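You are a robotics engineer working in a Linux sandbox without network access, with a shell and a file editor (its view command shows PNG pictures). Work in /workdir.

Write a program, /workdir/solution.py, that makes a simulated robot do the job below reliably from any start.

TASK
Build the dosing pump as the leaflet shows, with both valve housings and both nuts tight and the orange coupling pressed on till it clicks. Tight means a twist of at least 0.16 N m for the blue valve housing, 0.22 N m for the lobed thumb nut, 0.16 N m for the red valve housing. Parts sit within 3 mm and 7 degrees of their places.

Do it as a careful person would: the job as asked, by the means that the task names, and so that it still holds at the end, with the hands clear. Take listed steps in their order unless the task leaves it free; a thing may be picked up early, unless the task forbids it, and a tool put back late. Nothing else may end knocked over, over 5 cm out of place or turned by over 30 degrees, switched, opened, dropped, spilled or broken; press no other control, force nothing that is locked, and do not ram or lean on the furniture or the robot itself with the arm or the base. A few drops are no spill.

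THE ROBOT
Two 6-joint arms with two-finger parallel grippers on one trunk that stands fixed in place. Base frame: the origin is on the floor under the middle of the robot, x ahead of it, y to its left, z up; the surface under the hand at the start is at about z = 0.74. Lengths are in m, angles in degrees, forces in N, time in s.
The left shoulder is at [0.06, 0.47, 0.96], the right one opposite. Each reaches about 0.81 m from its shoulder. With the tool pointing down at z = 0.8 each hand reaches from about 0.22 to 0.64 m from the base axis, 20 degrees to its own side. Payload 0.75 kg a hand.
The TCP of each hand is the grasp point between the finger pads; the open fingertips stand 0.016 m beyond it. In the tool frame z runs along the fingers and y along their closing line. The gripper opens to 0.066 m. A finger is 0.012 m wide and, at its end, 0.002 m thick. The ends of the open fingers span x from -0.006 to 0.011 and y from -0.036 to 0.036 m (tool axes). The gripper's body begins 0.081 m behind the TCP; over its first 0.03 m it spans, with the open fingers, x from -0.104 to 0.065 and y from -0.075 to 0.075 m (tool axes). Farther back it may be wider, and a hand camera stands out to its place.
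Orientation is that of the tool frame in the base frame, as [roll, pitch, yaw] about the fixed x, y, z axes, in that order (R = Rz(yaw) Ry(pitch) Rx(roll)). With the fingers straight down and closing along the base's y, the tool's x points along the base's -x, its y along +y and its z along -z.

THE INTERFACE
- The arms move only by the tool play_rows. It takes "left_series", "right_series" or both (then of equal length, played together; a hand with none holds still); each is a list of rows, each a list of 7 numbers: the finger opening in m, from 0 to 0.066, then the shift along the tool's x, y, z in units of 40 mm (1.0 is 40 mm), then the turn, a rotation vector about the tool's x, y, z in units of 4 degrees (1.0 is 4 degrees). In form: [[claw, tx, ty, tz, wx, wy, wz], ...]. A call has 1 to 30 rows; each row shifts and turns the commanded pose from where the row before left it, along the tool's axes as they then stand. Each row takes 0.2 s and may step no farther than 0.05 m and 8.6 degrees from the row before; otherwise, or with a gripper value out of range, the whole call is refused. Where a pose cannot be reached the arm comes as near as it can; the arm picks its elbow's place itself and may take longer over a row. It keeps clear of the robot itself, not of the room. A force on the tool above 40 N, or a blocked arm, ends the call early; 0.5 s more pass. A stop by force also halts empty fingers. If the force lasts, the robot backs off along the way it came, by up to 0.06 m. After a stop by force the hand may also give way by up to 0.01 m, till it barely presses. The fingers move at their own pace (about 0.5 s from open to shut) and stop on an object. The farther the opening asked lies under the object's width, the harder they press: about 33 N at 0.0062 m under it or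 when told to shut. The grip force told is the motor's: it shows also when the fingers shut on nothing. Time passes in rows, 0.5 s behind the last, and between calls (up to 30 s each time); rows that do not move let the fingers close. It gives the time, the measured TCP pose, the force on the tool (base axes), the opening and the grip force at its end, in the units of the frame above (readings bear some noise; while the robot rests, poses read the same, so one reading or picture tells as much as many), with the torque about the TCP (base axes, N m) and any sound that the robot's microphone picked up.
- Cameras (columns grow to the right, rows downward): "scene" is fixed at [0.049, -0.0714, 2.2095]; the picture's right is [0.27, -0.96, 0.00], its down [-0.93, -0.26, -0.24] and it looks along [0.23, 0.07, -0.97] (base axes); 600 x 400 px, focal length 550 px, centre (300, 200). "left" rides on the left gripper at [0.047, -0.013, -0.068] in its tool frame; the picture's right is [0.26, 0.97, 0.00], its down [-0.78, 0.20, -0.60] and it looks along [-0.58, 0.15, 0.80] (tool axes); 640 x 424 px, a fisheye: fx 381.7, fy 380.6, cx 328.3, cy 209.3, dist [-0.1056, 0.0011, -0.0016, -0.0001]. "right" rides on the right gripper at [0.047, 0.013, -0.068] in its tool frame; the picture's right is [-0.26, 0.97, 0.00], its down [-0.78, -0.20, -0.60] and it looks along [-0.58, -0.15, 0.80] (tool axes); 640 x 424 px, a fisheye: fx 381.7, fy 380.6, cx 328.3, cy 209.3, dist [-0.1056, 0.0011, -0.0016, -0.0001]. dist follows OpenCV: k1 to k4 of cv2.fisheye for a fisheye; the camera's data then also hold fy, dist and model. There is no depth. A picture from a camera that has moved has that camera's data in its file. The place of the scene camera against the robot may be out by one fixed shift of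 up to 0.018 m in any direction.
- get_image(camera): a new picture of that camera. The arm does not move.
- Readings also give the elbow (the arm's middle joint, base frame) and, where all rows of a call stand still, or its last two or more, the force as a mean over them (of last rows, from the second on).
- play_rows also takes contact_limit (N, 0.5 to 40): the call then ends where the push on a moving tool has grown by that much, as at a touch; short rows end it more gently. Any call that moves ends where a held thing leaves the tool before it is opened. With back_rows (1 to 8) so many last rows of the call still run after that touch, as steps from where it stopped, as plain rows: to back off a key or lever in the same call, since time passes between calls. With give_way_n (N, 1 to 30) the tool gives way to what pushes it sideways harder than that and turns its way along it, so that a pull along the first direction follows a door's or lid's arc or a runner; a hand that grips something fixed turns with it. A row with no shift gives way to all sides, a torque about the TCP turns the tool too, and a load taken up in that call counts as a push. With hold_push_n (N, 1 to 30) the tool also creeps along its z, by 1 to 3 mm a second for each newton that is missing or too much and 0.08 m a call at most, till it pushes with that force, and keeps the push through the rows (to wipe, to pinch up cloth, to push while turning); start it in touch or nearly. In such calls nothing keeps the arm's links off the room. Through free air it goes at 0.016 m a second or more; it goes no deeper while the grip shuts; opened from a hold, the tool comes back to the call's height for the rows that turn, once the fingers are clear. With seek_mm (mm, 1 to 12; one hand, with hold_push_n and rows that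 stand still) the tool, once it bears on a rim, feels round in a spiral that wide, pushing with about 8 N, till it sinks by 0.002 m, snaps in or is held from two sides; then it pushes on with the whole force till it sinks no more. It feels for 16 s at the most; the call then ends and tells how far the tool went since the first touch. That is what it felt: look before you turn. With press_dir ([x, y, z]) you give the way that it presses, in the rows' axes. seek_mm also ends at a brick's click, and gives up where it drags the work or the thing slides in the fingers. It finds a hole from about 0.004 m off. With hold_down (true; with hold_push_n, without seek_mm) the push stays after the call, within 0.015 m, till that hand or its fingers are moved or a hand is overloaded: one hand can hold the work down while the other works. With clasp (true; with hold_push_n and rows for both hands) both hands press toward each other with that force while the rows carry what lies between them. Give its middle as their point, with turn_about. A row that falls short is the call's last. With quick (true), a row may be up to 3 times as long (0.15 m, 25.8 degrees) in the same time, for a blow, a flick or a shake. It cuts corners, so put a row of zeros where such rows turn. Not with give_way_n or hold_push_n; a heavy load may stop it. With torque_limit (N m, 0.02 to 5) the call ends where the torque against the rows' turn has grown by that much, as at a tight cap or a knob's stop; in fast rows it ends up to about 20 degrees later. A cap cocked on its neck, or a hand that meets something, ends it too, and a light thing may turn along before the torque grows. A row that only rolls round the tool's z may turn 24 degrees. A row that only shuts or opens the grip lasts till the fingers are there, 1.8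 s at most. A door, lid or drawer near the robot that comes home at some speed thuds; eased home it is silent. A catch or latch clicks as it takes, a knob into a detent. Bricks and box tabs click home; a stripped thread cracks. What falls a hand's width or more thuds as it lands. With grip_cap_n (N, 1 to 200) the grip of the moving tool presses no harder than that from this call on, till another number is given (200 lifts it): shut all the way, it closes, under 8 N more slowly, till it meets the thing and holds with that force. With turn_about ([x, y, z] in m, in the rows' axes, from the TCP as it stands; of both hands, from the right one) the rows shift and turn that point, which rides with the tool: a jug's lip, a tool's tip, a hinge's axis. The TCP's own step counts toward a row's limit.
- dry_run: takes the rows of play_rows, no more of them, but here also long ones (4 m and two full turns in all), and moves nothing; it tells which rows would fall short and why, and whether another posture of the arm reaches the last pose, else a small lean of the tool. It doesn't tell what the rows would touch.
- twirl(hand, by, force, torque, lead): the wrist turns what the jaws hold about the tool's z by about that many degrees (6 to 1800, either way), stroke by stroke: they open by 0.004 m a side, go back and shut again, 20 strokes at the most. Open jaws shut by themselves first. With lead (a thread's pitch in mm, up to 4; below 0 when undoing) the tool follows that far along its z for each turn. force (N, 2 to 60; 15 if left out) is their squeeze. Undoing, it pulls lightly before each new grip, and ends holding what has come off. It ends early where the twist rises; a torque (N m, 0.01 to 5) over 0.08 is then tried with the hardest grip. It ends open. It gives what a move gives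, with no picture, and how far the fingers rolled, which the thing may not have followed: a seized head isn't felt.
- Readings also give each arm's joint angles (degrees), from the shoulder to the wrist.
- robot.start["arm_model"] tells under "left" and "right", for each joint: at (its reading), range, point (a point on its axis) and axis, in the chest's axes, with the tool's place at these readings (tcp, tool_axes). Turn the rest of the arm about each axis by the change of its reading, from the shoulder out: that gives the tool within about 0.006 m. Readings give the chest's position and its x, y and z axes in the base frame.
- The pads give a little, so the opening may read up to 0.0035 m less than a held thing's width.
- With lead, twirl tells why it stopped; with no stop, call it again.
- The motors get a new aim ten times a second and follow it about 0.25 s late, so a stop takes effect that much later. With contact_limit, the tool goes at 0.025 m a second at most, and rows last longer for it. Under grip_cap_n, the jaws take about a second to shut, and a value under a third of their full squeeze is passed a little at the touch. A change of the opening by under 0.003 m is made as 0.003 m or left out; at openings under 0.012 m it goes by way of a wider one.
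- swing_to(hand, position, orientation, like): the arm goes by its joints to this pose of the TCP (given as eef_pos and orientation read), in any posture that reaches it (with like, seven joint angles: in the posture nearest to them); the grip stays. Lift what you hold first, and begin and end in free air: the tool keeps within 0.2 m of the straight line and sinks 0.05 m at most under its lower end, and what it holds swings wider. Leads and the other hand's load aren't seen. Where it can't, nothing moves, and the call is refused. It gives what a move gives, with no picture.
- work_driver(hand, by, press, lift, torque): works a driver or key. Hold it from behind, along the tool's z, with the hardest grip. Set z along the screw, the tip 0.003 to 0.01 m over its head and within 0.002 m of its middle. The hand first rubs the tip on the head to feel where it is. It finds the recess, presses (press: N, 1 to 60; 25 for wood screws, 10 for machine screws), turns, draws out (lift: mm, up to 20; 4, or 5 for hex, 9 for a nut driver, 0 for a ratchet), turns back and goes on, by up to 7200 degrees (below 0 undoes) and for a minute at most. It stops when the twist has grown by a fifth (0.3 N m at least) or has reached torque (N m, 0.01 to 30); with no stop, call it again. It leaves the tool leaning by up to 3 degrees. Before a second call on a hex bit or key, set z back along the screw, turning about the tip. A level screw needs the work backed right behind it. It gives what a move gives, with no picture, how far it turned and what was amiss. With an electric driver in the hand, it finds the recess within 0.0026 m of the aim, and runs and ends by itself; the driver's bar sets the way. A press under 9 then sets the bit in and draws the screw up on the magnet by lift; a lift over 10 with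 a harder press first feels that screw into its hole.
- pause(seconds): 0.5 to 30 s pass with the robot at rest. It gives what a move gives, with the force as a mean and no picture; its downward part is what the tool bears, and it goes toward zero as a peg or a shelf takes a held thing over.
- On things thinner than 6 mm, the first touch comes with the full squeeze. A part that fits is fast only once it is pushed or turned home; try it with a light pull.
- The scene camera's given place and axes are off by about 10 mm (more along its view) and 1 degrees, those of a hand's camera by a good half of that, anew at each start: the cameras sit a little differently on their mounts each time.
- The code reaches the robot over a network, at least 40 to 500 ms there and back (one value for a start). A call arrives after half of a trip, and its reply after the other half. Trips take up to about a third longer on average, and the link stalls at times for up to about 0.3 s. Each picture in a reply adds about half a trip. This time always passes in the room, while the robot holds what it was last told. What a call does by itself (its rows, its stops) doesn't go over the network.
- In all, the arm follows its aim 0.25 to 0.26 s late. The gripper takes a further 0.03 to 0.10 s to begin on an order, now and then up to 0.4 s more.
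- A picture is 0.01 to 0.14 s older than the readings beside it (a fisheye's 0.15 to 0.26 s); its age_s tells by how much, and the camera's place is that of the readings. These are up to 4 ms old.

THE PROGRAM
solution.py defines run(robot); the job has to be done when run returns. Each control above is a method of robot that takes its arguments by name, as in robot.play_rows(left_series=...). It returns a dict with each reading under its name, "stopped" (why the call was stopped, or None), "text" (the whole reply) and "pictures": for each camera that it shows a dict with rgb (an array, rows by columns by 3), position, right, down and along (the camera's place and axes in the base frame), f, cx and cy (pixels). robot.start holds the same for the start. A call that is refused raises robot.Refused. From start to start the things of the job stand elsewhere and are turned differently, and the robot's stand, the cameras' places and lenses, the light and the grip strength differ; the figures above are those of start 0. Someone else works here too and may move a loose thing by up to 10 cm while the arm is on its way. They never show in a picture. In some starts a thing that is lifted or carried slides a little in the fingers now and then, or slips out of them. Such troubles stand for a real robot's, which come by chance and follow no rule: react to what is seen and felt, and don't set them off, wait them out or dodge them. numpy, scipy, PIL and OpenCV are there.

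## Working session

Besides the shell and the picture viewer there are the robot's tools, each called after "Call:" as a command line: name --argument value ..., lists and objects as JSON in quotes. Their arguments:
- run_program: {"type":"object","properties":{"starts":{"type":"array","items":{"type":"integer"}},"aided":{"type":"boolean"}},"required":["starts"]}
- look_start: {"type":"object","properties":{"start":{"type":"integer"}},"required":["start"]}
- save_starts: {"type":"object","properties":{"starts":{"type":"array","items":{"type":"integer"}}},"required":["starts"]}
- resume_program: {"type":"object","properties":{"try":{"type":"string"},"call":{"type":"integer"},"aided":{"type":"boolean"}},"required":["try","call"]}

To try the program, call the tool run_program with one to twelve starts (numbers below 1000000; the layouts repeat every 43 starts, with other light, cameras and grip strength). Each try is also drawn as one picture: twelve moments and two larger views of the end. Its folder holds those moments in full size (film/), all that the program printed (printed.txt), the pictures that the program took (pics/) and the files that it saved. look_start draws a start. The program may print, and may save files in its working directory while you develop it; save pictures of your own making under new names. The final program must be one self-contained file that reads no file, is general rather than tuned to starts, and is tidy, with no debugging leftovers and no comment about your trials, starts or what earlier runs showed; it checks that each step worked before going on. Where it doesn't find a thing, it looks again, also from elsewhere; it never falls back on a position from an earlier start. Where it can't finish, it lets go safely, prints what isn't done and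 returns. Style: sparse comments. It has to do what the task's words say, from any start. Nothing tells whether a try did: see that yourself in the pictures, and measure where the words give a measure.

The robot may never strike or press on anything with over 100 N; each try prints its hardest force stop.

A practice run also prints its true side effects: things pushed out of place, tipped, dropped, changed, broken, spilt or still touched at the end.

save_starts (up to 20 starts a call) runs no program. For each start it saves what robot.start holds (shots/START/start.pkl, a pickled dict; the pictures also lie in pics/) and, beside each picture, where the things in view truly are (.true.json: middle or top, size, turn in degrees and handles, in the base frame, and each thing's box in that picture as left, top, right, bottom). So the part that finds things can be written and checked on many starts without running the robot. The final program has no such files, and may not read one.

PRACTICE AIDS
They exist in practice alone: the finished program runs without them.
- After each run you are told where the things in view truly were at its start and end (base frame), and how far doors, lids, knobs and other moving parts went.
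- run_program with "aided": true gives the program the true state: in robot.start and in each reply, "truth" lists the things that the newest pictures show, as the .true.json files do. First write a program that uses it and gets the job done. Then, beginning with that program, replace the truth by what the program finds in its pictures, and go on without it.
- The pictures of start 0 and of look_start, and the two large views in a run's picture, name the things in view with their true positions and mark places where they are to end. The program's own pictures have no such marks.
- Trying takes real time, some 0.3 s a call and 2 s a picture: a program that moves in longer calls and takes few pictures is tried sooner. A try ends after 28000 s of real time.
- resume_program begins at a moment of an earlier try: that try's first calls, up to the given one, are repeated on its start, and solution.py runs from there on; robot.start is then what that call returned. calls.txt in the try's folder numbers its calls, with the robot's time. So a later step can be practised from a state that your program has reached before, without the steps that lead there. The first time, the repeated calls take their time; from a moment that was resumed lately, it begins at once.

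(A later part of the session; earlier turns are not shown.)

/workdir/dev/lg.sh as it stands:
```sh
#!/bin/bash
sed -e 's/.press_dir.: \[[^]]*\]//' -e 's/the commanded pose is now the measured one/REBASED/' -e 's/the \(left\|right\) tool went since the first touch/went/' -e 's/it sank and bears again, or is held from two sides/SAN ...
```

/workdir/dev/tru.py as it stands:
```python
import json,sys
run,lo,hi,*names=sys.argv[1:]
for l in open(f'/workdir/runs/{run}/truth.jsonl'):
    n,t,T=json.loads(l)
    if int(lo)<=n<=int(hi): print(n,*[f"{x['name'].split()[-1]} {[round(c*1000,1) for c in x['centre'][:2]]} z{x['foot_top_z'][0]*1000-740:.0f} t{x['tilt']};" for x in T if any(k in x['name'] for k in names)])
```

Call:
run_program --starts '[87,91,93,99,129,132,135,138,141,144,146,147]' --aided true

```text
start 87: the program ran to its end; ended at 2635 s after 1762 calls; force stops 2, the hardest at 45 N; side effects: none; picture: runs/049_start87/film.png
truly, at the start (base frame, m): valve seat middle [0.372, 0.05, 0.75], turned 124.0 degrees; valve ball middle [0.414, 0.029, 0.748], turned -39.0 degrees; ball cage middle [0.606, 0.263, 0.751], turned 167.0 degrees; brass spacer middle [0.645, -0.379, 0.745], turned 78.0 degrees; valve seat middle [0.573, 0.216, 0.75], turned -41.0 degrees; valve ball middle [0.457, -0.149, 0.748], turned 124.0 degrees; ball cage middle [0.436, 0.394, 0.751], turned -157.0 degrees; brass spacer middle [0.738, -0.239, 0.745], turned 10.0 degrees; barrel seal middle [0.417, 0.178, 0.744], turned -96.0 degrees; pump barrel middle [0.501, 0.431, 0.777], turned -26.0 degrees; pump piston middle [0.395, -0.085, 0.805], turned 70.0 degrees; rod gland middle [0.56, -0.319, 0.757], turned 170.0 degrees; pump yoke middle [0.384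, -0.293, 0.745], turned 83.0 degrees; stroke sleeve middle [0.639, 0.056, 0.751], turned 72.0 degrees; blue valve housing middle [0.636, 0.366, 0.765], turned 16.0 degrees; lobed thumb nut middle [0.475, -0.314, 0.752], turned -163.0 degrees
truly, at the end (base frame, m): brass spacer middle [0.527, -0.049, 0.874], turned -32.0 degrees; brass spacer middle [0.529, 0.047, 0.873], turned -4.0 degrees; barrel seal middle [0.529, 0.0, 0.772], turned -144.0 degrees; pump barrel middle [0.528, -0.001, 0.813], turned 167.0 degrees; pump piston middle [0.528, -0.001, 0.847], turned 81.0 degrees; rod gland middle [0.528, 0.0, 0.859], turned 55.0 degrees; pump yoke middle [0.529, 0.0, 0.863], turned -91.0 degrees; stroke sleeve middle [0.528, 0.0, 0.887], turned 73.0 degrees; blue valve housing middle [0.53, 0.101, 0.794], turned -42.0 degrees; lobed thumb nut middle [0.529, 0.047, 0.89], turned 55.0 degrees; red valve housing middle [0.527, -0.103, 0.803], turned 83.0 degrees; lobed thumb nut middle [0.528, -0.049, 0.891], turned 111.0 degrees; rod coupling middle [0.528, 0.0, 0.914], turned 71.0 degrees
The pump is built.

start 91: the program ran to its end; ended at 1262 s after 955 calls; force stops 0; side effects: none; picture: runs/049_start91/film.png
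truly, at the start (base frame, m): valve seat middle [0.315, 0.058, 0.75], turned 108.0 degrees; valve ball middle [0.404, -0.158, 0.748], turned 51.0 degrees; ball cage middle [0.37, -0.046, 0.751], turned -91.0 degrees; brass spacer middle [0.609, -0.065, 0.745], turned -47.0 degrees; valve seat middle [0.398, 0.011, 0.75], turned 74.0 degrees; valve ball middle [0.588, 0.033, 0.748], turned 31.0 degrees; ball cage middle [0.342, 0.107, 0.751], turned -27.0 degrees; brass spacer middle [0.579, -0.113, 0.745], turned -118.0 degrees; barrel seal middle [0.532, 0.405, 0.744], turned -164.0 degrees; pump barrel middle [0.35, 0.288, 0.777], turned -132.0 degrees; pump piston middle [0.455, -0.398, 0.805], turned 14.0 degrees; rod gland middle [0.362, -0.502, 0.757], turned 166.0 degrees; pump yoke middle [0.329, -0.302, 0.745], turned -93.0 degrees; stroke sleeve middle [0.479, -0.477, 0.751], turned 147.0 degrees; blue valve housing middle [0.435, 0.275, 0.765], turned 180.0 degrees; lobed thumb nut middle [0.59, -0.368, 0.752], turned -90.0 degrees
truly, at the end (base frame, m): brass spacer middle [0.531, -0.417, 0.745], turned 31.0 degrees; brass spacer middle [0.579, -0.113, 0.745], turned -118.0 degrees; barrel seal middle [0.479, -0.049, 0.78], turned -57.0 degrees; pump barrel middle [0.35, 0.288, 0.777], turned -132.0 degrees; pump piston middle [0.455, -0.398, 0.805], turned 14.0 degrees; rod gland middle [0.362, -0.502, 0.757], turned 166.0 degrees; pump yoke middle [0.329, -0.302, 0.745], turned -93.0 degrees; stroke sleeve middle [0.479, -0.477, 0.751], turned 147.0 degrees; blue valve housing middle [0.48, 0.051, 0.794], turned 168.0 degrees; lobed thumb nut middle [0.59, -0.368, 0.752], turned -90.0 degrees; red valve housing middle [0.477, -0.153, 0.803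], turned 114.0 degrees; lobed thumb nut middle [0.4, -0.326, 0.752], turned 24.0 degrees; rod coupling middle [0.679, -0.093, 0.752], turned -10.0 degrees
Stopped: no seal is to be seen. Not done: seal, barrel, piston, gland, yoke, spacer, nut, sleeve, coupling

start 93: the program ran to its end; ended at 2221 s after 1544 calls; force stops 2, the hardest at 44 N; side effects: none; picture: runs/049_start93/film.png
truly, at the start (base frame, m): valve seat middle [0.314, 0.424, 0.75], turned -123.0 degrees; valve ball middle [0.492, 0.406, 0.748], turned -3.0 degrees; ball cage middle [0.295, 0.006, 0.751], turned -88.0 degrees; brass spacer middle [0.518, -0.362, 0.745], turned -75.0 degrees; valve seat middle [0.395, 0.033, 0.75], turned -69.0 degrees; valve ball middle [0.57, -0.007, 0.748], turned 75.0 degrees; ball cage middle [0.381, 0.167, 0.751], turned 108.0 degrees; brass spacer middle [0.432, -0.177, 0.745], turned 156.0 degrees; barrel seal middle [0.635, 0.118, 0.744], turned -74.0 degrees; pump barrel middle [0.437, 0.397, 0.777], turned -22.0 degrees; pump piston middle [0.402, -0.04, 0.805], turned -163.0 degrees; rod gland middle [0.568, -0.485, 0.757], turned -155.0 degrees; pump yoke middle [0.324, -0.285, 0.745], turned -112.0 degrees; stroke sleeve middle [0.518, -0.25, 0.751], turned 80.0 degrees; blue valve housing middle [0.587, 0.413, 0.765], turned 101.0 degrees; lobed thumb nut middle [0.362, -0.161, 0.752], turned 48.0 degrees
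truly, at the end (base frame, m): brass spacer middle [0.452, -0.071, 0.874], turned -46.0 degrees; brass spacer middle [0.455, 0.025, 0.873], turned 136.0 degrees; barrel seal middle [0.453, -0.024, 0.772], turned -17.0 degrees; pump barrel middle [0.453, -0.023, 0.813], turned -51.0 degrees; pump piston middle [0.453, -0.023, 0.847], turned -162.0 degrees; rod gland middle [0.453, -0.023, 0.859], turned -84.0 degrees; pump yoke middle [0.453, -0.023, 0.863], turned 88.0 degrees; stroke sleeve middle [0.453, -0.023, 0.887], turned 115.0 degrees; blue valve housing middle [0.457, 0.079, 0.794], turned 72.0 degrees; lobed thumb nut middle [0.455, 0.025, 0.89], turned -83.0 degrees; red valve housing middle [0.451, -0.125, 0.803], turned 120.0 degrees; lobed thumb nut middle [0.453, -0.071, 0.891], turned 42.0 degrees; rod coupling middle [0.454, -0.023, 0.916], turned -100.0 degrees
The pump is built.

start 99: the program ran to its end; ended at 2797 s after 1564 calls; force stops 2, the hardest at 46 N; side effects: none; picture: runs/049_start99/film.png
truly, at the start (base frame, m): valve seat middle [0.465, 0.427, 0.75], turned -167.0 degrees; valve ball middle [0.386, 0.394, 0.748], turned 34.0 degrees; ball cage middle [0.252, 0.079, 0.751], turned 9.0 degrees; brass spacer middle [0.42, -0.28, 0.745], turned -16.0 degrees; valve seat middle [0.515, -0.124, 0.75], turned 116.0 degrees; valve ball middle [0.327, 0.16, 0.748], turned 39.0 degrees; ball cage middle [0.402, 0.303, 0.751], turned 122.0 degrees; brass spacer middle [0.348, 0.07, 0.745], turned -129.0 degrees; barrel seal middle [0.556, 0.304, 0.744], turned 94.0 degrees; pump barrel middle [0.576, 0.24, 0.777], turned 10.0 degrees; pump piston middle [0.524, -0.372, 0.805], turned 109.0 degrees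; rod gland middle [0.329, -0.082, 0.757], turned -118.0 degrees; pump yoke middle [0.302, -0.188, 0.745], turned -159.0 degrees; stroke sleeve middle [0.43, -0.365, 0.751], turned 64.0 degrees; blue valve housing middle [0.305, 0.285, 0.765], turned 10.0 degrees; lobed thumb nut middle [0.556, -0.228, 0.752], turned -43.0 degrees
truly, at the end (base frame, m): brass spacer middle [0.43, -0.047, 0.874], turned 1.0 degrees; brass spacer middle [0.431, 0.048, 0.873], turned -112.0 degrees; barrel seal middle [0.43, 0.0, 0.772], turned -136.0 degrees; pump barrel middle [0.43, 0.0, 0.813], turned -46.0 degrees; pump piston middle [0.431, 0.0, 0.847], turned 150.0 degrees; rod gland middle [0.431, 0.0, 0.859], turned -120.0 degrees; pump yoke middle [0.43, 0.0, 0.863], turned -91.0 degrees; stroke sleeve middle [0.431, 0.0, 0.887], turned 151.0 degrees; blue valve housing middle [0.431, 0.102, 0.794], turned -17.0 degrees; lobed thumb nut middle [0.43, 0.048, 0.89], turned -174.0 degrees; red valve housing middle [0.43, -0.102, 0.803], turned 66.0 degrees; lobed thumb nut middle [0.43, -0.048, 0.892], turned 105.0 degrees; rod coupling middle [0.431, 0.0, 0.915], turned -97.0 degrees; ball rest middle [0.418, 0.223, 0.744], turned -81.0 degrees
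The pump is built.

start 129: the program ran to its end; ended at 2111 s after 1325 calls; force stops 2, the hardest at 48 N; side effects: none; picture: runs/049_start129/film.png
truly, at the start (base frame, m): valve seat middle [0.314, -0.034, 0.75], turned -112.0 degrees; valve ball middle [0.625, 0.315, 0.748], turned -26.0 degrees; ball cage middle [0.251, -0.158, 0.751], turned 132.0 degrees; brass spacer middle [0.586, -0.173, 0.745], turned 118.0 degrees; valve seat middle [0.463, 0.46, 0.75], turned 104.0 degrees; valve ball middle [0.328, -0.109, 0.748], turned 100.0 degrees; ball cage middle [0.594, 0.192, 0.751], turned -46.0 degrees; brass spacer middle [0.267, -0.231, 0.745], turned -31.0 degrees; barrel seal middle [0.598, 0.082, 0.744], turned -137.0 degrees; pump barrel middle [0.355, 0.393, 0.777], turned -92.0 degrees; pump piston middle [0.57, -0.07, 0.805], turned 78.0 degrees; rod gland middle [0.466, -0.273, 0.757], turned 128.0 degrees; pump yoke middle [0.287, -0.443, 0.745], turned 44.0 degrees; stroke sleeve middle [0.399, -0.301, 0.751], turned 3.0 degrees; blue valve housing middle [0.427, 0.316, 0.765], turned 36.0 degrees; lobed thumb nut middle [0.438, -0.411, 0.752], turned 111.0 degrees
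truly, at the end (base frame, m): brass spacer middle [0.429, -0.098, 0.874], turned -84.0 degrees; barrel seal middle [0.429, -0.05, 0.772], turned -67.0 degrees; pump barrel middle [0.43, -0.05, 0.813], turned 114.0 degrees; pump piston middle [0.43, -0.051, 0.847], turned 86.0 degrees; rod gland middle [0.43, -0.05, 0.859], turned 164.0 degrees; pump yoke middle [0.429, -0.049, 0.863], turned -90.0 degrees; blue valve housing middle [0.43, 0.052, 0.794], turned 48.0 degrees; lobed thumb nut middle [0.43, -0.002, 0.89], turned 136.0 degrees; red valve housing middle [0.429, -0.152, 0.803], turned -24.0 degrees; lobed thumb nut middle [0.43, -0.098, 0.892], turned -123.0 degrees; rod coupling middle [0.43, -0.051, 0.915], turned 97.0 degrees
The pump is built.

start 132: the program ran to its end; ended at 1978 s after 1342 calls; force stops 2, the hardest at 46 N; side effects: none; picture: runs/049_start132/film.png
truly, at the start (base frame, m): valve seat middle [0.41, -0.147, 0.75], turned -5.0 degrees; valve ball middle [0.53, 0.316, 0.748], turned -144.0 degrees; ball cage middle [0.306, -0.108, 0.751], turned -105.0 degrees; brass spacer middle [0.297, -0.396, 0.745], turned -93.0 degrees; valve seat middle [0.409, 0.06, 0.75], turned 110.0 degrees; valve ball middle [0.575, 0.111, 0.748], turned 60.0 degrees; ball cage middle [0.405, 0.0, 0.751], turned 89.0 degrees; brass spacer middle [0.438, -0.409, 0.745], turned 22.0 degrees; barrel seal middle [0.391, 0.452, 0.744], turned 26.0 degrees; pump barrel middle [0.329, 0.35, 0.777], turned -34.0 degrees; pump piston middle [0.431, -0.255, 0.805], turned -79.0 degrees; rod gland middle [0.618, -0.029, 0.757], turned -43.0 degrees; pump yoke middle [0.476, -0.322, 0.745], turned 177.0 degrees; stroke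 sleeve middle [0.572, -0.39, 0.751], turned -121.0 degrees; blue valve housing middle [0.611, 0.267, 0.765], turned -78.0 degrees; lobed thumb nut middle [0.351, -0.015, 0.752], turned -141.0 degrees
truly, at the end (base frame, m): brass spacer middle [0.478, -0.048, 0.874], turned -156.0 degrees; brass spacer middle [0.479, 0.047, 0.873], turned -82.0 degrees; barrel seal middle [0.479, -0.001, 0.772], turned 155.0 degrees; pump barrel middle [0.479, 0.0, 0.813], turned 86.0 degrees; pump piston middle [0.48, 0.0, 0.847], turned -67.0 degrees; rod gland middle [0.479, -0.001, 0.859], turned -20.0 degrees; pump yoke middle [0.479, -0.001, 0.863], turned 89.0 degrees; stroke sleeve middle [0.479, 0.0, 0.887], turned -105.0 degrees; blue valve housing middle [0.48, 0.101, 0.794], turned -95.0 degrees; lobed thumb nut middle [0.48, 0.047, 0.891], turned 128.0 degrees; red valve housing middle [0.478, -0.103, 0.803], turned -70.0 degrees; lobed thumb nut middle [0.479, -0.049, 0.891], turned -76.0 degrees; rod coupling middle [0.48, -0.001, 0.914], turned 107.0 degrees
The pump is built.

start 135: the program ran to its end; ended at 2345 s after 1407 calls; force stops 0; side effects: none; picture: runs/049_start135/film.png
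truly, at the start (base frame, m): valve seat middle [0.641, 0.226, 0.75], turned 155.0 degrees; valve ball middle [0.548, 0.39, 0.748], turned 39.0 degrees; ball cage middle [0.628, 0.105, 0.751], turned -25.0 degrees; brass spacer middle [0.247, -0.407, 0.745], turned -46.0 degrees; valve seat middle [0.504, -0.116, 0.75], turned -2.0 degrees; valve ball middle [0.307, 0.242, 0.748], turned -5.0 degrees; ball cage middle [0.329, 0.12, 0.751], turned -44.0 degrees; brass spacer middle [0.472, -0.411, 0.745], turned 40.0 degrees; barrel seal middle [0.555, 0.247, 0.744], turned -40.0 degrees; pump barrel middle [0.422, 0.276, 0.777], turned -146.0 degrees; pump piston middle [0.272, -0.193, 0.805], turned -119.0 degrees; rod gland middle [0.518, -0.188, 0.757], turned -91.0 degrees; pump yoke middle [0.352, -0.32, 0.745], turned -59.0 degrees; stroke sleeve middle [0.524, -0.002, 0.751], turned -131.0 degrees; blue valve housing middle [0.457, 0.134, 0.765], turned -107.0 degrees; lobed thumb nut middle [0.579, -0.165, 0.752], turned -25.0 degrees
truly, at the end (base frame, m): brass spacer middle [0.426, -0.003, 0.873], turned 111.0 degrees; brass spacer middle [0.425, -0.099, 0.874], turned 114.0 degrees; barrel seal middle [0.426, -0.051, 0.772], turned -111.0 degrees; pump barrel middle [0.426, -0.051, 0.813], turned 141.0 degrees; pump piston middle [0.426, -0.051, 0.847], turned -130.0 degrees; rod gland middle [0.426, -0.051, 0.859], turned -113.0 degrees; pump yoke middle [0.426, -0.051, 0.863], turned -91.0 degrees; stroke sleeve middle [0.426, -0.052, 0.887], turned -56.0 degrees; blue valve housing middle [0.427, 0.051, 0.794], turned -96.0 degrees; lobed thumb nut middle [0.427, -0.003, 0.89], turned -165.0 degrees; red valve housing middle [0.425, -0.153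, 0.803], turned 116.0 degrees; lobed thumb nut middle [0.426, -0.099, 0.892], turned -38.0 degrees; rod coupling middle [0.426, -0.051, 0.914], turned 107.0 degrees
The pump is built.

start 138: the program ran to its end; ended at 2025 s after 1367 calls; force stops 0; side effects: none; picture: runs/049_start138/film.png
truly, at the start (base frame, m): valve seat middle [0.576, -0.118, 0.75], turned -5.0 degrees; valve ball middle [0.567, 0.053, 0.748], turned 109.0 degrees; ball cage middle [0.545, -0.068, 0.751], turned -149.0 degrees; brass spacer middle [0.377, -0.336, 0.745], turned 144.0 degrees; valve seat middle [0.652, 0.169, 0.75], turned 138.0 degrees; valve ball middle [0.385, 0.054, 0.748], turned -37.0 degrees; ball cage middle [0.585, -0.198, 0.751], turned 165.0 degrees; brass spacer middle [0.504, -0.564, 0.745], turned 154.0 degrees; barrel seal middle [0.329, -0.168, 0.744], turned 74.0 degrees; pump barrel middle [0.534, 0.24, 0.777], turned -40.0 degrees; pump piston middle [0.333, -0.474, 0.805], turned 122.0 degrees; rod gland middle [0.645, -0.421, 0.757], turned 154.0 degrees; pump yoke middle [0.486, -0.422, 0.745], turned 19.0 degrees; stroke sleeve middle [0.329, -0.263, 0.751], turned -123.0 degrees; blue valve housing middle [0.468, 0.123, 0.765], turned -92.0 degrees; lobed thumb nut middle [0.721, -0.476, 0.752], turned 118.0 degrees
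truly, at the end (base frame, m): brass spacer middle [0.479, -0.249, 0.873], turned -177.0 degrees; brass spacer middle [0.477, -0.153, 0.874], turned 177.0 degrees; barrel seal middle [0.477, -0.201, 0.772], turned -65.0 degrees; pump barrel middle [0.478, -0.201, 0.813], turned -41.0 degrees; pump piston middle [0.478, -0.201, 0.847], turned 165.0 degrees; rod gland middle [0.478, -0.201, 0.859], turned -167.0 degrees; pump yoke middle [0.477, -0.2, 0.863], turned 91.0 degrees; stroke sleeve middle [0.478, -0.201, 0.887], turned -89.0 degrees; blue valve housing middle [0.477, -0.099, 0.794], turned -175.0 degrees; lobed thumb nut middle [0.478, -0.249, 0.89], turned 25.0 degrees; red valve housing middle [0.479, -0.303, 0.803], turned -35.0 degrees; lobed thumb nut middle [0.477, -0.153, 0.892], turned 46.0 degrees; rod coupling middle [0.478, -0.2, 0.915], turned 83.0 degrees
The pump is built.

start 141: the program ran to its end; ended at 2061 s after 1217 calls; force stops 0; side effects: none; picture: runs/049_start141/film.png
truly, at the start (base frame, m): valve seat middle [0.585, 0.198, 0.75], turned 71.0 degrees; valve ball middle [0.331, -0.009, 0.748], turned 57.0 degrees; ball cage middle [0.311, 0.194, 0.751], turned -74.0 degrees; brass spacer middle [0.624, -0.377, 0.745], turned -126.0 degrees; valve seat middle [0.333, 0.148, 0.75], turned -17.0 degrees; valve ball middle [0.583, 0.154, 0.748], turned -160.0 degrees; ball cage middle [0.234, -0.021, 0.751], turned -180.0 degrees; brass spacer middle [0.556, -0.096, 0.745], turned 143.0 degrees; barrel seal middle [0.507, 0.032, 0.744], turned -111.0 degrees; pump barrel middle [0.604, 0.048, 0.777], turned 5.0 degrees; pump piston middle [0.269, -0.402, 0.805], turned -45.0 degrees; rod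 gland middle [0.429, -0.315, 0.757], turned -160.0 degrees; pump yoke middle [0.32, -0.141, 0.745], turned -100.0 degrees; stroke sleeve middle [0.234, -0.233, 0.751], turned -96.0 degrees; blue valve housing middle [0.537, 0.337, 0.765], turned 78.0 degrees; lobed thumb nut middle [0.512, -0.383, 0.752], turned 69.0 degrees
truly, at the end (base frame, m): brass spacer middle [0.426, -0.149, 0.874], turned -62.0 degrees; brass spacer middle [0.427, -0.053, 0.873], turned 133.0 degrees; barrel seal middle [0.426, -0.101, 0.772], turned -28.0 degrees; pump barrel middle [0.426, -0.101, 0.813], turned -42.0 degrees; pump piston middle [0.426, -0.101, 0.847], turned -20.0 degrees; rod gland middle [0.426, -0.101, 0.859], turned -111.0 degrees; pump yoke middle [0.426, -0.101, 0.863], turned -90.0 degrees; stroke sleeve middle [0.426, -0.101, 0.887], turned 7.0 degrees; blue valve housing middle [0.427, 0.001, 0.794], turned 56.0 degrees; lobed thumb nut middle [0.426, -0.149, 0.891], turned -70.0 degrees; red valve housing middle [0.426, -0.203, 0.803], turned 119.0 degrees; lobed thumb nut middle [0.427, -0.053, 0.89], turned 94.0 degrees; rod coupling middle [0.426, -0.101, 0.914], turned -72.0 degrees
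The pump is built.

start 144: the program ran to its end; ended at 2195 s after 1405 calls; force stops 2, the hardest at 44 N; side effects: none; picture: runs/049_start144/film.png
truly, at the start (base frame, m): valve seat middle [0.275, 0.245, 0.75], turned 142.0 degrees; valve ball middle [0.453, 0.128, 0.748], turned 17.0 degrees; ball cage middle [0.356, 0.274, 0.751], turned -175.0 degrees; brass spacer middle [0.318, -0.478, 0.745], turned 150.0 degrees; valve seat middle [0.6, 0.034, 0.75], turned -102.0 degrees; valve ball middle [0.483, -0.2, 0.748], turned -90.0 degrees; ball cage middle [0.345, 0.335, 0.751], turned -158.0 degrees; brass spacer middle [0.412, -0.251, 0.745], turned 5.0 degrees; barrel seal middle [0.556, 0.179, 0.744], turned -131.0 degrees; pump barrel middle [0.61, 0.364, 0.777], turned -93.0 degrees; pump piston middle [0.324, -0.317, 0.805], turned -179.0 degrees; rod gland middle [0.576, -0.383, 0.757], turned 75.0 degrees; pump yoke middle [0.272, -0.199, 0.745], turned -105.0 degrees; stroke sleeve middle [0.348, -0.396, 0.751], turned -123.0 degrees; blue valve housing middle [0.328, 0.08, 0.765], turned -94.0 degrees; lobed thumb nut middle [0.311, -0.081, 0.752], turned -96.0 degrees
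truly, at the end (base frame, m): brass spacer middle [0.427, -0.098, 0.874], turned -144.0 degrees; brass spacer middle [0.427, -0.002, 0.873], turned 93.0 degrees; barrel seal middle [0.427, -0.051, 0.772], turned -50.0 degrees; pump barrel middle [0.427, -0.05, 0.813], turned -148.0 degrees; pump piston middle [0.427, -0.05, 0.847], turned -156.0 degrees; rod gland middle [0.428, -0.051, 0.859], turned 122.0 degrees; pump yoke middle [0.427, -0.05, 0.863], turned -90.0 degrees; stroke sleeve middle [0.428, -0.05, 0.887], turned -126.0 degrees; blue valve housing middle [0.426, 0.052, 0.794], turned -69.0 degrees; lobed thumb nut middle [0.427, -0.002, 0.89], turned 135.0 degrees; red valve housing middle [0.428, -0.152, 0.803], turned -49.0 degrees; lobed thumb nut middle [0.428, -0.098, 0.891], turned -96.0 degrees; rod coupling middle [0.427, -0.051, 0.915], turned 123.0 degrees
The pump is built.

start 146: the program ran to its end; ended at 2492 s after 1509 calls; force stops 1, the hardest at 45 N; side effects: none; picture: runs/049_start146/film.png
truly, at the start (base frame, m): valve seat middle [0.315, 0.214, 0.75], turned -32.0 degrees; ball cage middle [0.542, 0.399, 0.751], turned -11.0 degrees; brass spacer middle [0.451, -0.367, 0.745], turned 148.0 degrees; valve seat middle [0.379, 0.554, 0.75], turned -122.0 degrees; valve ball middle [0.385, 0.489, 0.748], turned 111.0 degrees; ball cage middle [0.618, 0.408, 0.751], turned 52.0 degrees; brass spacer middle [0.397, -0.055, 0.745], turned -155.0 degrees; barrel seal middle [0.382, 0.124, 0.744], turned 51.0 degrees; pump barrel middle [0.629, 0.238, 0.777], turned -1.0 degrees; pump piston middle [0.426, -0.311, 0.805], turned 55.0 degrees; rod gland middle [0.61, 0.052, 0.757], turned -116.0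 degrees; pump yoke middle [0.526, -0.223, 0.745], turned -138.0 degrees; stroke sleeve middle [0.353, -0.224, 0.751], turned 85.0 degrees; blue valve housing middle [0.342, 0.271, 0.765], turned -101.0 degrees; lobed thumb nut middle [0.652, -0.209, 0.752], turned -82.0 degrees; red valve housing middle [0.515, 0.583, 0.761], turned -126.0 degrees
truly, at the end (base frame, m): brass spacer middle [0.482, 0.002, 0.873], turned 61.0 degrees; barrel seal middle [0.482, 0.05, 0.772], turned 6.0 degrees; pump barrel middle [0.482, 0.05, 0.813], turned -38.0 degrees; rod gland middle [0.482, 0.05, 0.859], turned -67.0 degrees; pump yoke middle [0.482, 0.05, 0.863], turned -90.0 degrees; stroke sleeve middle [0.482, 0.05, 0.887], turned -47.0 degrees; blue valve housing middle [0.482, 0.152, 0.794], turned -114.0 degrees; lobed thumb nut middle [0.481, 0.002, 0.89], turned 165.0 degrees; red valve housing middle [0.481, -0.052, 0.803], turned 71.0 degrees; lobed thumb nut middle [0.482, 0.098, 0.892], turned 91.0 degrees; rod coupling middle [0.482, 0.051, 0.916], turned -122.0 degrees; ball rest middle [0.445, 0.275, 0.744], turned -90.0 degrees
The pump is built.

start 147: the program ran to its end; ended at 2346 s after 1477 calls; force stops 0; side effects: none; picture: runs/049_start147/film.png
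truly, at the start (base frame, m): valve seat middle [0.427, 0.419, 0.75], turned -13.0 degrees; valve ball middle [0.361, 0.081, 0.748], turned -82.0 degrees; ball cage middle [0.244, -0.03, 0.751], turned -41.0 degrees; brass spacer middle [0.437, -0.254, 0.745], turned 90.0 degrees; valve seat middle [0.532, 0.085, 0.75], turned -87.0 degrees; valve ball middle [0.305, 0.265, 0.748], turned -104.0 degrees; ball cage middle [0.514, 0.222, 0.751], turned 117.0 degrees; brass spacer middle [0.591, -0.218, 0.745], turned -29.0 degrees; barrel seal middle [0.365, 0.394, 0.744], turned -37.0 degrees; pump barrel middle [0.27, 0.351, 0.777], turned 42.0 degrees; pump piston middle [0.257, 0.158, 0.805], turned 147.0 degrees; rod gland middle [0.602, 0.057, 0.757], turned -63.0 degrees; pump yoke middle [0.338, -0.461, 0.745], turned 17.0 degrees; stroke sleeve middle [0.511, 0.139, 0.751], turned -65.0 degrees; blue valve housing middle [0.578, 0.304, 0.765], turned -150.0 degrees; lobed thumb nut middle [0.292, 0.045, 0.752], turned 160.0 degrees
truly, at the end (base frame, m): barrel seal middle [0.402, 0.021, 0.772], turned 124.0 degrees; pump barrel middle [0.403, 0.02, 0.813], turned 4.0 degrees; pump piston middle [0.403, 0.02, 0.848], turned 171.0 degrees; rod gland middle [0.403, 0.02, 0.859], turned -75.0 degrees; pump yoke middle [0.403, 0.02, 0.863], turned -68.0 degrees; stroke sleeve middle [0.511, 0.139, 0.751], turned -65.0 degrees; blue valve housing middle [0.365, 0.115, 0.794], turned -138.0 degrees; lobed thumb nut middle [0.385, 0.065, 0.892], turned -85.0 degrees; red valve housing middle [0.441, -0.074, 0.803], turned -14.0 degrees; lobed thumb nut middle [0.421, -0.024, 0.89], turned -142.0 degrees; rod coupling middle [0.517, -0.344, 0.752], turned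 56.0 degrees; ball rest middle [0.395, 0.275, 0.744], turned -90.0 degrees
Stopped: no nut is to be seen. Not done: nut, sleeve, coupling
```

```bash
cd /workdir; grep -c TROUBLE runs/049_*/log.txt; grep TROUBLE runs/049_*/log.txt | cut -c6-120; dev/lg.sh 049_start91 200 | sed -n '/CHECKPOINT red/,$p' | head -120
```

```text
runs/049_start129/log.txt:0
runs/049_start132/log.txt:1
runs/049_start135/log.txt:0
runs/049_start138/log.txt:0
runs/049_start141/log.txt:2
runs/049_start144/log.txt:0
runs/049_start146/log.txt:1
runs/049_start147/log.txt:2
runs/049_start87/log.txt:1
runs/049_start91/log.txt:3
runs/049_start93/log.txt:0
runs/049_start99/log.txt:3
049_start132/log.txt: 559 TROUBLE the seal is no longer there
049_start141/log.txt:  76 TROUBLE the seat is no longer there
049_start141/log.txt: 687 TROUBLE the arm was stopped on its way
049_start146/log.txt: 758 TROUBLE the arm was stopped on its way
049_start147/log.txt:1173 TROUBLE the nut is not in its place
049_start147/log.txt:1473 TROUBLE no nut is to be seen
049_start87/log.txt: 962 TROUBLE the spacer has slid in the fingers
049_start91/log.txt: 292 TROUBLE the blue housing is no longer there
049_start91/log.txt: 670 TROUBLE the arm was stopped on its way
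049_start91/log.txt: 951 TROUBLE no seal is to be seen
049_start99/log.txt: 271 TROUBLE the blue housing is not in the fingers
049_start99/log.txt: 303 TROUBLE the arm was stopped on its way
049_start99/log.txt:1310 TROUBLE the fingers did not get round the nut
 654 CHECKPOINT red t 915.1 clock 20:09:52 cpu 101
 654 MOVE seal left cost 10.1 at [535. 406. 744.] to [481. -51. 782.]
 659   look seal support 0.67 patch 0.83 [-0.5 -1. ] tilt 46 [  7.  60.  55. -30. 101. 138.]
 663   approach 5 [-0.4  0.1 -0.3  0.1 -0.   0.1]
 665   shut 5.0 13.5 support 0.54 [0.6 0.3] [ 8.4 19.9 13.8]
 668   hold 5.0 n 228 support 0.90 fav 0.33 [-0. -0. -0.] [ 0.   0.1 -0. ] est lean 0.2 foot [533.7 404.7 766.3]
 668   short 0
 670     >> {} heard: thud | stop26: the held thing left the tool; REBASED
 670 TROUBLE the arm was stopped on its way
 951 TROUBLE no seal is to be seen
```

```bash
cd /workdir; ls runs/049_start91/o_0[6-9]* | sed 's/.*o_//' | tr '\n' ' '; python3 dev/tru.py 049_start91 660 700 'barrel seal' | head -20; cat src/e_find.py
```

```text
0608_tw.jpg 0616_tw.jpg 0625_tw.jpg 0633_tw.jpg 0641_tw.jpg 0654_done.jpg 0665_shut.jpg 0681_for.jpg 0684_for.jpg 0687_for.jpg 0690_for.jpg 0693_for.jpg 0696_for.jpg 0699_for.jpg 0702_for.jpg 0705_for.jpg 0708_for.jpg 0711_for.jpg 0714_for.jpg 0717_for.jpg 0723_for.jpg 0726_for.jpg 0729_for.jpg 0732_for.jpg 0735_for.jpg 0738_for.jpg 0741_for.jpg 0744_for.jpg 0747_for.jpg 0750_for.jpg 0755_for.jpg 0758_for.jpg 0761_for.jpg 0764_for.jpg 0767_for.jpg 0770_for.jpg 0773_for.jpg 0776_for.jpg 0779_for.jpg 0782_for.jpg 0787_for.jpg 0790_for.jpg 0793_for.jpg 0796_for.jpg 0799_for.jpg 0802_for.jpg 0805_for.jpg 0808_for.jpg 0811_for.jpg 0814_for.jpg 0819_for.jpg 0822_for.jpg 0825_for.jpg 0828_for.jpg 0831_for.jpg 0834_for.jpg 0837_for.jpg 0840_for.jpg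 0843_for.jpg 0846_for.jpg 0849_for.jpg 0852_for.jpg 0855_for.jpg 0860_for.jpg 0863_for.jpg 0866_for.jpg 0869_for.jpg 0872_for.jpg 0875_for.jpg 0878_for.jpg 0881_for.jpg 0884_for.jpg 0887_for.jpg 0892_for.jpg 0895_for.jpg 0898_for.jpg 0901_for.jpg 0904_for.jpg 0907_for.jpg 0910_for.jpg 0913_for.jpg 0916_for.jpg 0919_for.jpg 0924_for.jpg 0927_for.jpg 0930_for.jpg 0933_for.jpg 0936_for.jpg 0939_for.jpg 0942_for.jpg 0945_for.jpg 0948_for.jpg 0951_for.jpg 665 seal [532.0, 405.0] z0 t1;
668 seal [531.0, 404.0] z25 t1;
681 seal [479.0, -49.0] z25 t22;
684 seal [479.0, -49.0] z25 t22;
687 seal [479.0, -49.0] z25 t22;
690 seal [479.0, -49.0] z25 t22;
693 seal [479.0, -49.0] z25 t22;
696 seal [479.0, -49.0] z25 t22;
699 seal [479.0, -49.0] z25 t22;
# ---------------------------------------------------------------- finding things

# kind: how many there are, their colour
STOCK = {'cage': (2, 'teal'), 'coupling': (1, 'orange'), 'sleeve': (1, 'yellow'), 'spacer': (2, 'yellow'),
         'nut': (2, 'dark'), 'seal': (1, 'blue'), 'blue': (1, 'blue'), 'red': (1, 'red'), 'base': (1, 'pale'),
         'yoke': (1, 'pale'), 'gland': (1, 'pale'), 'piston': (1, 'pale'), 'barrel': (1, 'pale'),
         'seat': (2, 'pale'), 'ball': (2, 'pale')}
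NAMES = {kind: kind + ' housing' * (kind in ('blue', 'red')) for kind in STOCK}
LANDMARKS = ('cage', 'coupling', 'sleeve', 'spacer', 'nut', 'seal', 'gland', 'seat')
# The leans at which a thing that has fallen can come to rest, besides upright.
LEANS = {'seat': (90, 180), 'cage': (90, 180), 'blue': (90, 180), 'red': (90, 180), 'coupling': (90, 180),
         'barrel': (90,), 'spacer': (90,), 'sleeve': (90,), 'piston': (96.4,), 'gland': (90, 118.4, 180), 'nut': (64, 90, 180)}
FLAT = np.array([15, 15, 0.01, 1e-4, 1e-4, 0.3])


def standing(p, yaw=0.0):
    return frame((p[0], p[1], TABLE), rot_z(yaw))


def lying(kind, p, yaw, lean=90 * DEG):
    shape, axes = SHAPES[kind], rot_z(yaw) @ rot_y(lean)
    heart = axes[:, 2] * min(shape.height / 2, 25)
    return frame((p[0] - heart[0], p[1] - heart[1], TABLE - (shape.corners @ axes[2]).min()), axes)


def fallen(kind, p):
    """The poses other than upright in which a thing can rest at p."""
    return [lying(kind, p, yaw * DEG, lean * DEG) for lean in LEANS.get(kind, ())
            for yaw in range(0, 360 if lean < 180 else 1, 10 if kind == 'piston' else 20)]


class Patch:
    """How well a thing's silhouette agrees with the colours of one picture."""

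    def __init__(self, view, body):
        self.share = self.score = self.weight = self.clear = self.own = 0.0
        self.gone = False
        uv = view.project(apply(body.pose, body.shape.corners))
        if not view.within(view.project(body.middle), -30):
            return
        band = int(np.clip(4 / view.scale(body.middle), 3, 12))
        origin = np.int32(uv.min(0)) - band - 2
        size = np.int32(uv.max(0)) + band + 3 - origin
        shape = np.zeros(size[::-1], np.uint8)
        prisms = body.shape.prisms[:1] if body.kind in ('red', 'base') else body.shape.prisms
        for prism in prisms:
            view.paint(shape, apply(body.pose, prism.corners), origin, bent=len(prism.poly) == 4)
        if body.kind == 'seal':
            holes = [np.zeros_like(shape) for _ in range(2)]
            for hole, z in zip(holes, (1, body.shape.height - 1)):
                view.paint(hole, apply(body.pose, body.shape.marks[0] * [1, 1, 0] + z * UP), origin)
            shape &= 1 - (holes[0] & holes[1])
        around = cv2.dilate(shape, cv2.getStructuringElement(cv2.MORPH_ELLIPSE, (2 * band + 1,) * 2)) > shape
        open_, own, mat = (crop(m, origin, size) for m in
                           (~view.hidden, view.colour[STOCK[body.kind][1]], view.colour['mat']))
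        inside, around = (shape > 0) & open_, around & open_
        if inside.sum() < 15 or around.sum() < 15:
            return
        self.share, self.clear, self.own = inside.sum() / shape.sum(), mat[around].mean(), own[inside].mean()
        self.score = (self.own + 1 - mat[inside].mean()) / 2 - own[around].mean() - 0.3 * (1 - self.clear)
        self.gone = min(self.share, self.clear, mat[inside].mean()) > 0.93 and view.scale(body.middle) < 0.9
        self.weight = self.share ** 2 / view.scale(body.middle) if self.share > 0.4 else 0.0


def crop(mask, origin, size):
    out = np.zeros(size[::-1], bool)
    low, high = np.maximum(origin, 0), np.minimum(origin + size, mask.shape[::-1])
    if (high > low).all():
        out[low[1] - origin[1]:high[1] - origin[1], low[0] - origin[0]:high[0] - origin[0]] = \
            mask[low[1]:high[1], low[0]:high[0]]
    return out


def best_views(views, body, count):
    return sorted(views, key=lambda view: -Patch(view, body).weight)[:count]


def agreement(views, body):
    """The silhouette's score over the pictures, minding most those in which nothing is in the way."""
    patches = [Patch(view, body) for view in views]
    weight = np.array([p.weight * (0.15 + p.clear) for p in patches])
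    return weight @ [p.score for p in patches] / (weight.sum() + 0.05)


def climb(views, body, steps):
    """Slides and turns the thing on the bench to where its silhouette agrees best."""
    views = best_views(views, body, 5)
    moves = [np.eye(6)[0], np.eye(6)[1]]
    if body.kind in ('base', 'yoke') or is_lying(body.pose):
        moves.append(np.eye(6)[5] / max(body.shape.radius, body.shape.height / 3))
    best = agreement(views, body)
    for step in steps:
        for _ in range(8):
            before = best
            for move in moves:
                for sign in (1, -1):
                    middle = frame(body.middle)
                    trial = Body(body.kind, nudged(middle, sign * step * move) @ inv(middle) @ body.pose)
                    score = agreement(views, trial)
                    if score > best:
                        best, body.pose = score, trial.pose
                        break
            if best == before:
                break
    return best


def mat_at_barb(views, body):
    """How much of the mat shows where the red housing's barb would be."""
    barb = apply(body.pose, np.linspace(54, 66, 7)[:, None] * UP)
    return np.mean([view.pick(view.colour['mat'], view.project(barb)) for view in best_views(views, body, 4)])


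def refine(views, body, others):
    """Fits a thing on the bench to its edges; tells how well they agree."""
    def support(pose):
        return np.mean([Sight.of(view, Body(body.kind, pose), 2.5, others).support(pose) for view in views])

    views = best_views(views, body, 4)
    doubt = FLAT * [0.4, 0.4, 1, 1, 1, 1 if body.kind in ('nut', 'yoke') or is_lying(body.pose) else 1e-3]
    spins = np.arange(0, 72, 12) * DEG if body.kind == 'nut' else [0]
    probes = [Body(body.kind, body.pose @ frame(R=rot_z(spin))) for spin in spins]
    for probe in probes:
        fit(views, probe, doubt, others, (8, 4, 2.5))
    body.pose = max((probe.pose for probe in probes), key=support)
    return support(body.pose)


def way_up(views, body, others):
    """Finds in which way a thing that may have fallen has come to rest; tells how well its edges agree."""
    probes = [Body(body.kind, pose) for pose in [body.pose, standing(body.middle)] + fallen(body.kind, body.middle)]
    distinct, ranked = [], []
    for probe in sorted(probes, key=lambda probe: -climb(views, probe, (4, 1.5))):
        if len(distinct) < 8 and all(length(probe.pose[:3, 2] - axis) > 0.35 for axis in distinct):
            distinct.append(probe.pose[:3, 2])
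            refine(views, probe, others)
            alone = [Body(body.kind, probe.pose) for _ in views]
            support = np.mean([fit([view], b, spread(0.7, 0.3), others, (4, 2.5))[0].support(b.pose) for view, b in zip(views, alone)])
            # The few edges of an upturned seat fit an upright one too.
            handicap = 0.4 * (body.kind == 'seat' and probe.pose[2, 2] < -0.9)
            ranked.append((support + agreement(views, probe) - handicap, support, probe.pose))
    note('  ways', *['%.0f/%.0f %.2f %.2f;' % (lean(T) / DEG, heading(T[:, 2]) / DEG, s, t - s) for t, s, T in sorted(ranked, key=front, reverse=True)[:5]])
    _, support, body.pose = max(ranked, key=front)
    return support


def guesses(view, kind, anyhow=False):
    """Places where a patch of the picture might be a thing of this kind, with their scores."""
    shape = SHAPES[kind]
    mask = cv2.morphologyEx(np.uint8(view.colour[STOCK[kind][1]] & ~view.hidden), cv2.MORPH_CLOSE, np.ones((3, 3)))
    out = []
    for contour in cv2.findContours(mask, cv2.RETR_LIST, cv2.CHAIN_APPROX_NONE)[0]:
        moments = cv2.moments(contour)
        if moments['m00'] < 25 or cv2.contourArea(contour, True) > 0:
            continue
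        z = TABLE + {'base': 20, 'red': 21, 'piston': 40}.get(kind, shape.height / 2)
        p = view.ground(np.array([moments['m10'], moments['m01']]) / moments['m00'], z)
        area = moments['m00'] * view.scale(p) ** 2 / shape.area
        if not (172 < p[0] < 850 and abs(p[1]) < 750 and 0.25 < area < 3):
            continue
        rim = view.ground(contour[:, 0], z)[:, :2]
        if kind in ('base', 'yoke'):
            centre, sides, angle = cv2.minAreaRect(np.float32(rim))
            yaw = wrap(2 * (angle * DEG + (sides[0] > sides[1]) * np.pi / 2)) / 2
            poses = [standing(centre, yaw)] + [standing(p, yaw * DEG) for yaw in range(-75, 91, 15)]
        elif kind == 'red':
            poses = [standing(p)] + [lying(kind, p, yaw * DEG) for yaw in range(0, 180, 15)]
        elif kind == 'piston':
            foot = view.ground(contour[:, 0], TABLE)
            near = foot[length(foot - view.eye).argmin()]
            poses = [standing(near + shape.radius * unit((near - view.eye) * [1, 1, 0]))]
        else:
            poses = [standing(p)]
        poses += fallen(kind, p) if anyhow else []
        body = max((Body(kind, pose) for pose in poses), key=lambda b: Patch(view, b).score)
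        patch = Patch(view, body)
        if patch.score > 0.15 and patch.clear > 0.3:
            out.append((patch, body))
    return out


def apart(a, b):
    """Whether two things on the bench leave each other room."""
    for one, other in ((a, b), (b, a)):
        prism = one.shape.prisms[0]
        p = apply(inv(one.pose), other.middle)
        if lean(one.pose) < 0.5 and (prism.normal @ p[:2] - prism.offset).max() < 8:
            return False
    return length((a.middle - b.middle)[:2]) > 20


def search(views, kinds, known=()):
    """The things of these kinds that the pictures show, best first."""
    found = []
    for kind in kinds:
        tried = []
        for patch, body in sorted((g for view in views for g in guesses(view, kind, bool(known))), key=lambda g: -g[0].score):
            if len(tried) > 12 or any(length(body.middle - p) < 6 for p in tried):
                continue
            tried.append(body.middle)
            if all(apart(body, other) for other in known) and agreement(views, body) > 0.1:
                climb(views, body, (8, 3, 1) if kind in ('base', 'yoke', 'piston') else (2, 1))
                tried.append(body.middle)
                found.append((agreement(views, body), body))
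    chosen = []
    for score, body in sorted(found, key=lambda f: -f[0]):
        body.score = score
        others = list(known) + chosen
        if (score > 0.3 and body.middle[0] > (172 if known else 185) and sum(b.kind == body.kind for b in others) < STOCK[body.kind][0]
                and all(apart(body, other) for other in others)):
            chosen.append(body)
    return chosen


# ---------------------------------------------------------------- calibration

def landmarks(views):
    """Things seen in several pictures, each with its edges there; needs no calibration."""
    groups = []
    seen = [(patch.score, view, body) for view in views for kind in LANDMARKS for patch, body in guesses(view, kind)
            if patch.score > 0.55 and patch.share > 0.9]
    taken = []
    for _, view, body in sorted(seen, key=lambda s: -s[0]):
        if any(view is v and not apart(body, b) for v, b in taken):
            continue
        taken.append((view, body))
        sight = fit([view], body, FLAT)[0]
        for first, sights in groups:
            if first.kind == body.kind and length(first.middle - body.middle) < 35:
                sights.append(sight)
                break
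        else:
            groups.append((body, [sight]))
    return [group for group in groups if len(group[1]) > 1]


def adjust(arms, groups, widths):
    """Finds the arms' errors and the things' places that agree best with the edges seen."""
    views = list({id(s.view): s.view for _, sights in groups for s in sights}.values())
    for width in widths:
        size = 18 * len(arms) + 6 * len(groups) + 6 * len(views)
        prior = np.r_[np.tile(ARM_DOUBT, len(arms)), np.tile(FLAT * [9, 9, 1, 1, 1, 1], len(groups)),
                      np.tile(spread(0.25, 0.06), len(views))] ** -2
        H, b = np.diag(prior), np.zeros(size)
        b[:18 * len(arms)] = -np.concatenate([arm.error for arm in arms]) * prior[:18 * len(arms)]
        slopes = [view.arm.camera_slopes(view) for view in views]
        for k, (body, sights) in enumerate(groups):
            for sight in sights:
                sight.reweigh(body.pose, width)
                dH, db = sight.equations(body.pose)
                v, a = views.index(sight.view), arms.index(sight.view.arm)
                lever = -np.eye(6)
                lever[:3, 3:] = cross(np.eye(3), sight.view.eye - body.pose[:3, 3]).T
                J = np.hstack([lever @ slopes[v], np.eye(6), lever])
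                at = np.r_[18 * a + np.arange(18), 18 * len(arms) + 6 * k + np.arange(6),
                           size - 6 * len(views) + 6 * v + np.arange(6)]
                trust = 2 / np.sqrt(len(sight.P) / 8 + 1)
                H[np.ix_(at, at)] += trust * J.T @ dH @ J
                b[at] += trust * J.T @ db
        x = np.linalg.solve(H, b)
        for a, arm in enumerate(arms):
            arm.error = arm.error + x[18 * a:18 * a + 18]
        for k, (body, _) in enumerate(groups):
            body.pose = nudged(body.pose, x[18 * len(arms) + 6 * k:][:6])
        for view in views:
            view.locate()


def calibrate(arms, views):
    """Works out the arms' errors from the pictures; tells the things that they show."""
    if not arms[0].calibrated:
        adjust(arms, landmarks(views), (40, 20, 10, 6, 4, 2, 1.5))
    for arm in arms:
        arm.calibrated = True
    for reaches in ((6, 4), (3, 2)):
        for view in views:
            view.settle()
        found = search(views, list(STOCK))
        for reach in reaches:
            groups = [(b, [Sight.of(v, b, reach, found) for v in views if v.within(v.project(b.middle), -60)])
                      for b in found if b.kind not in ('red', 'ball', 'nut')]
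            adjust(arms, [(b, [s for s in sights if len(s.P) > 8]) for b, sights in groups], (reach, reach / 2))
    return found
```

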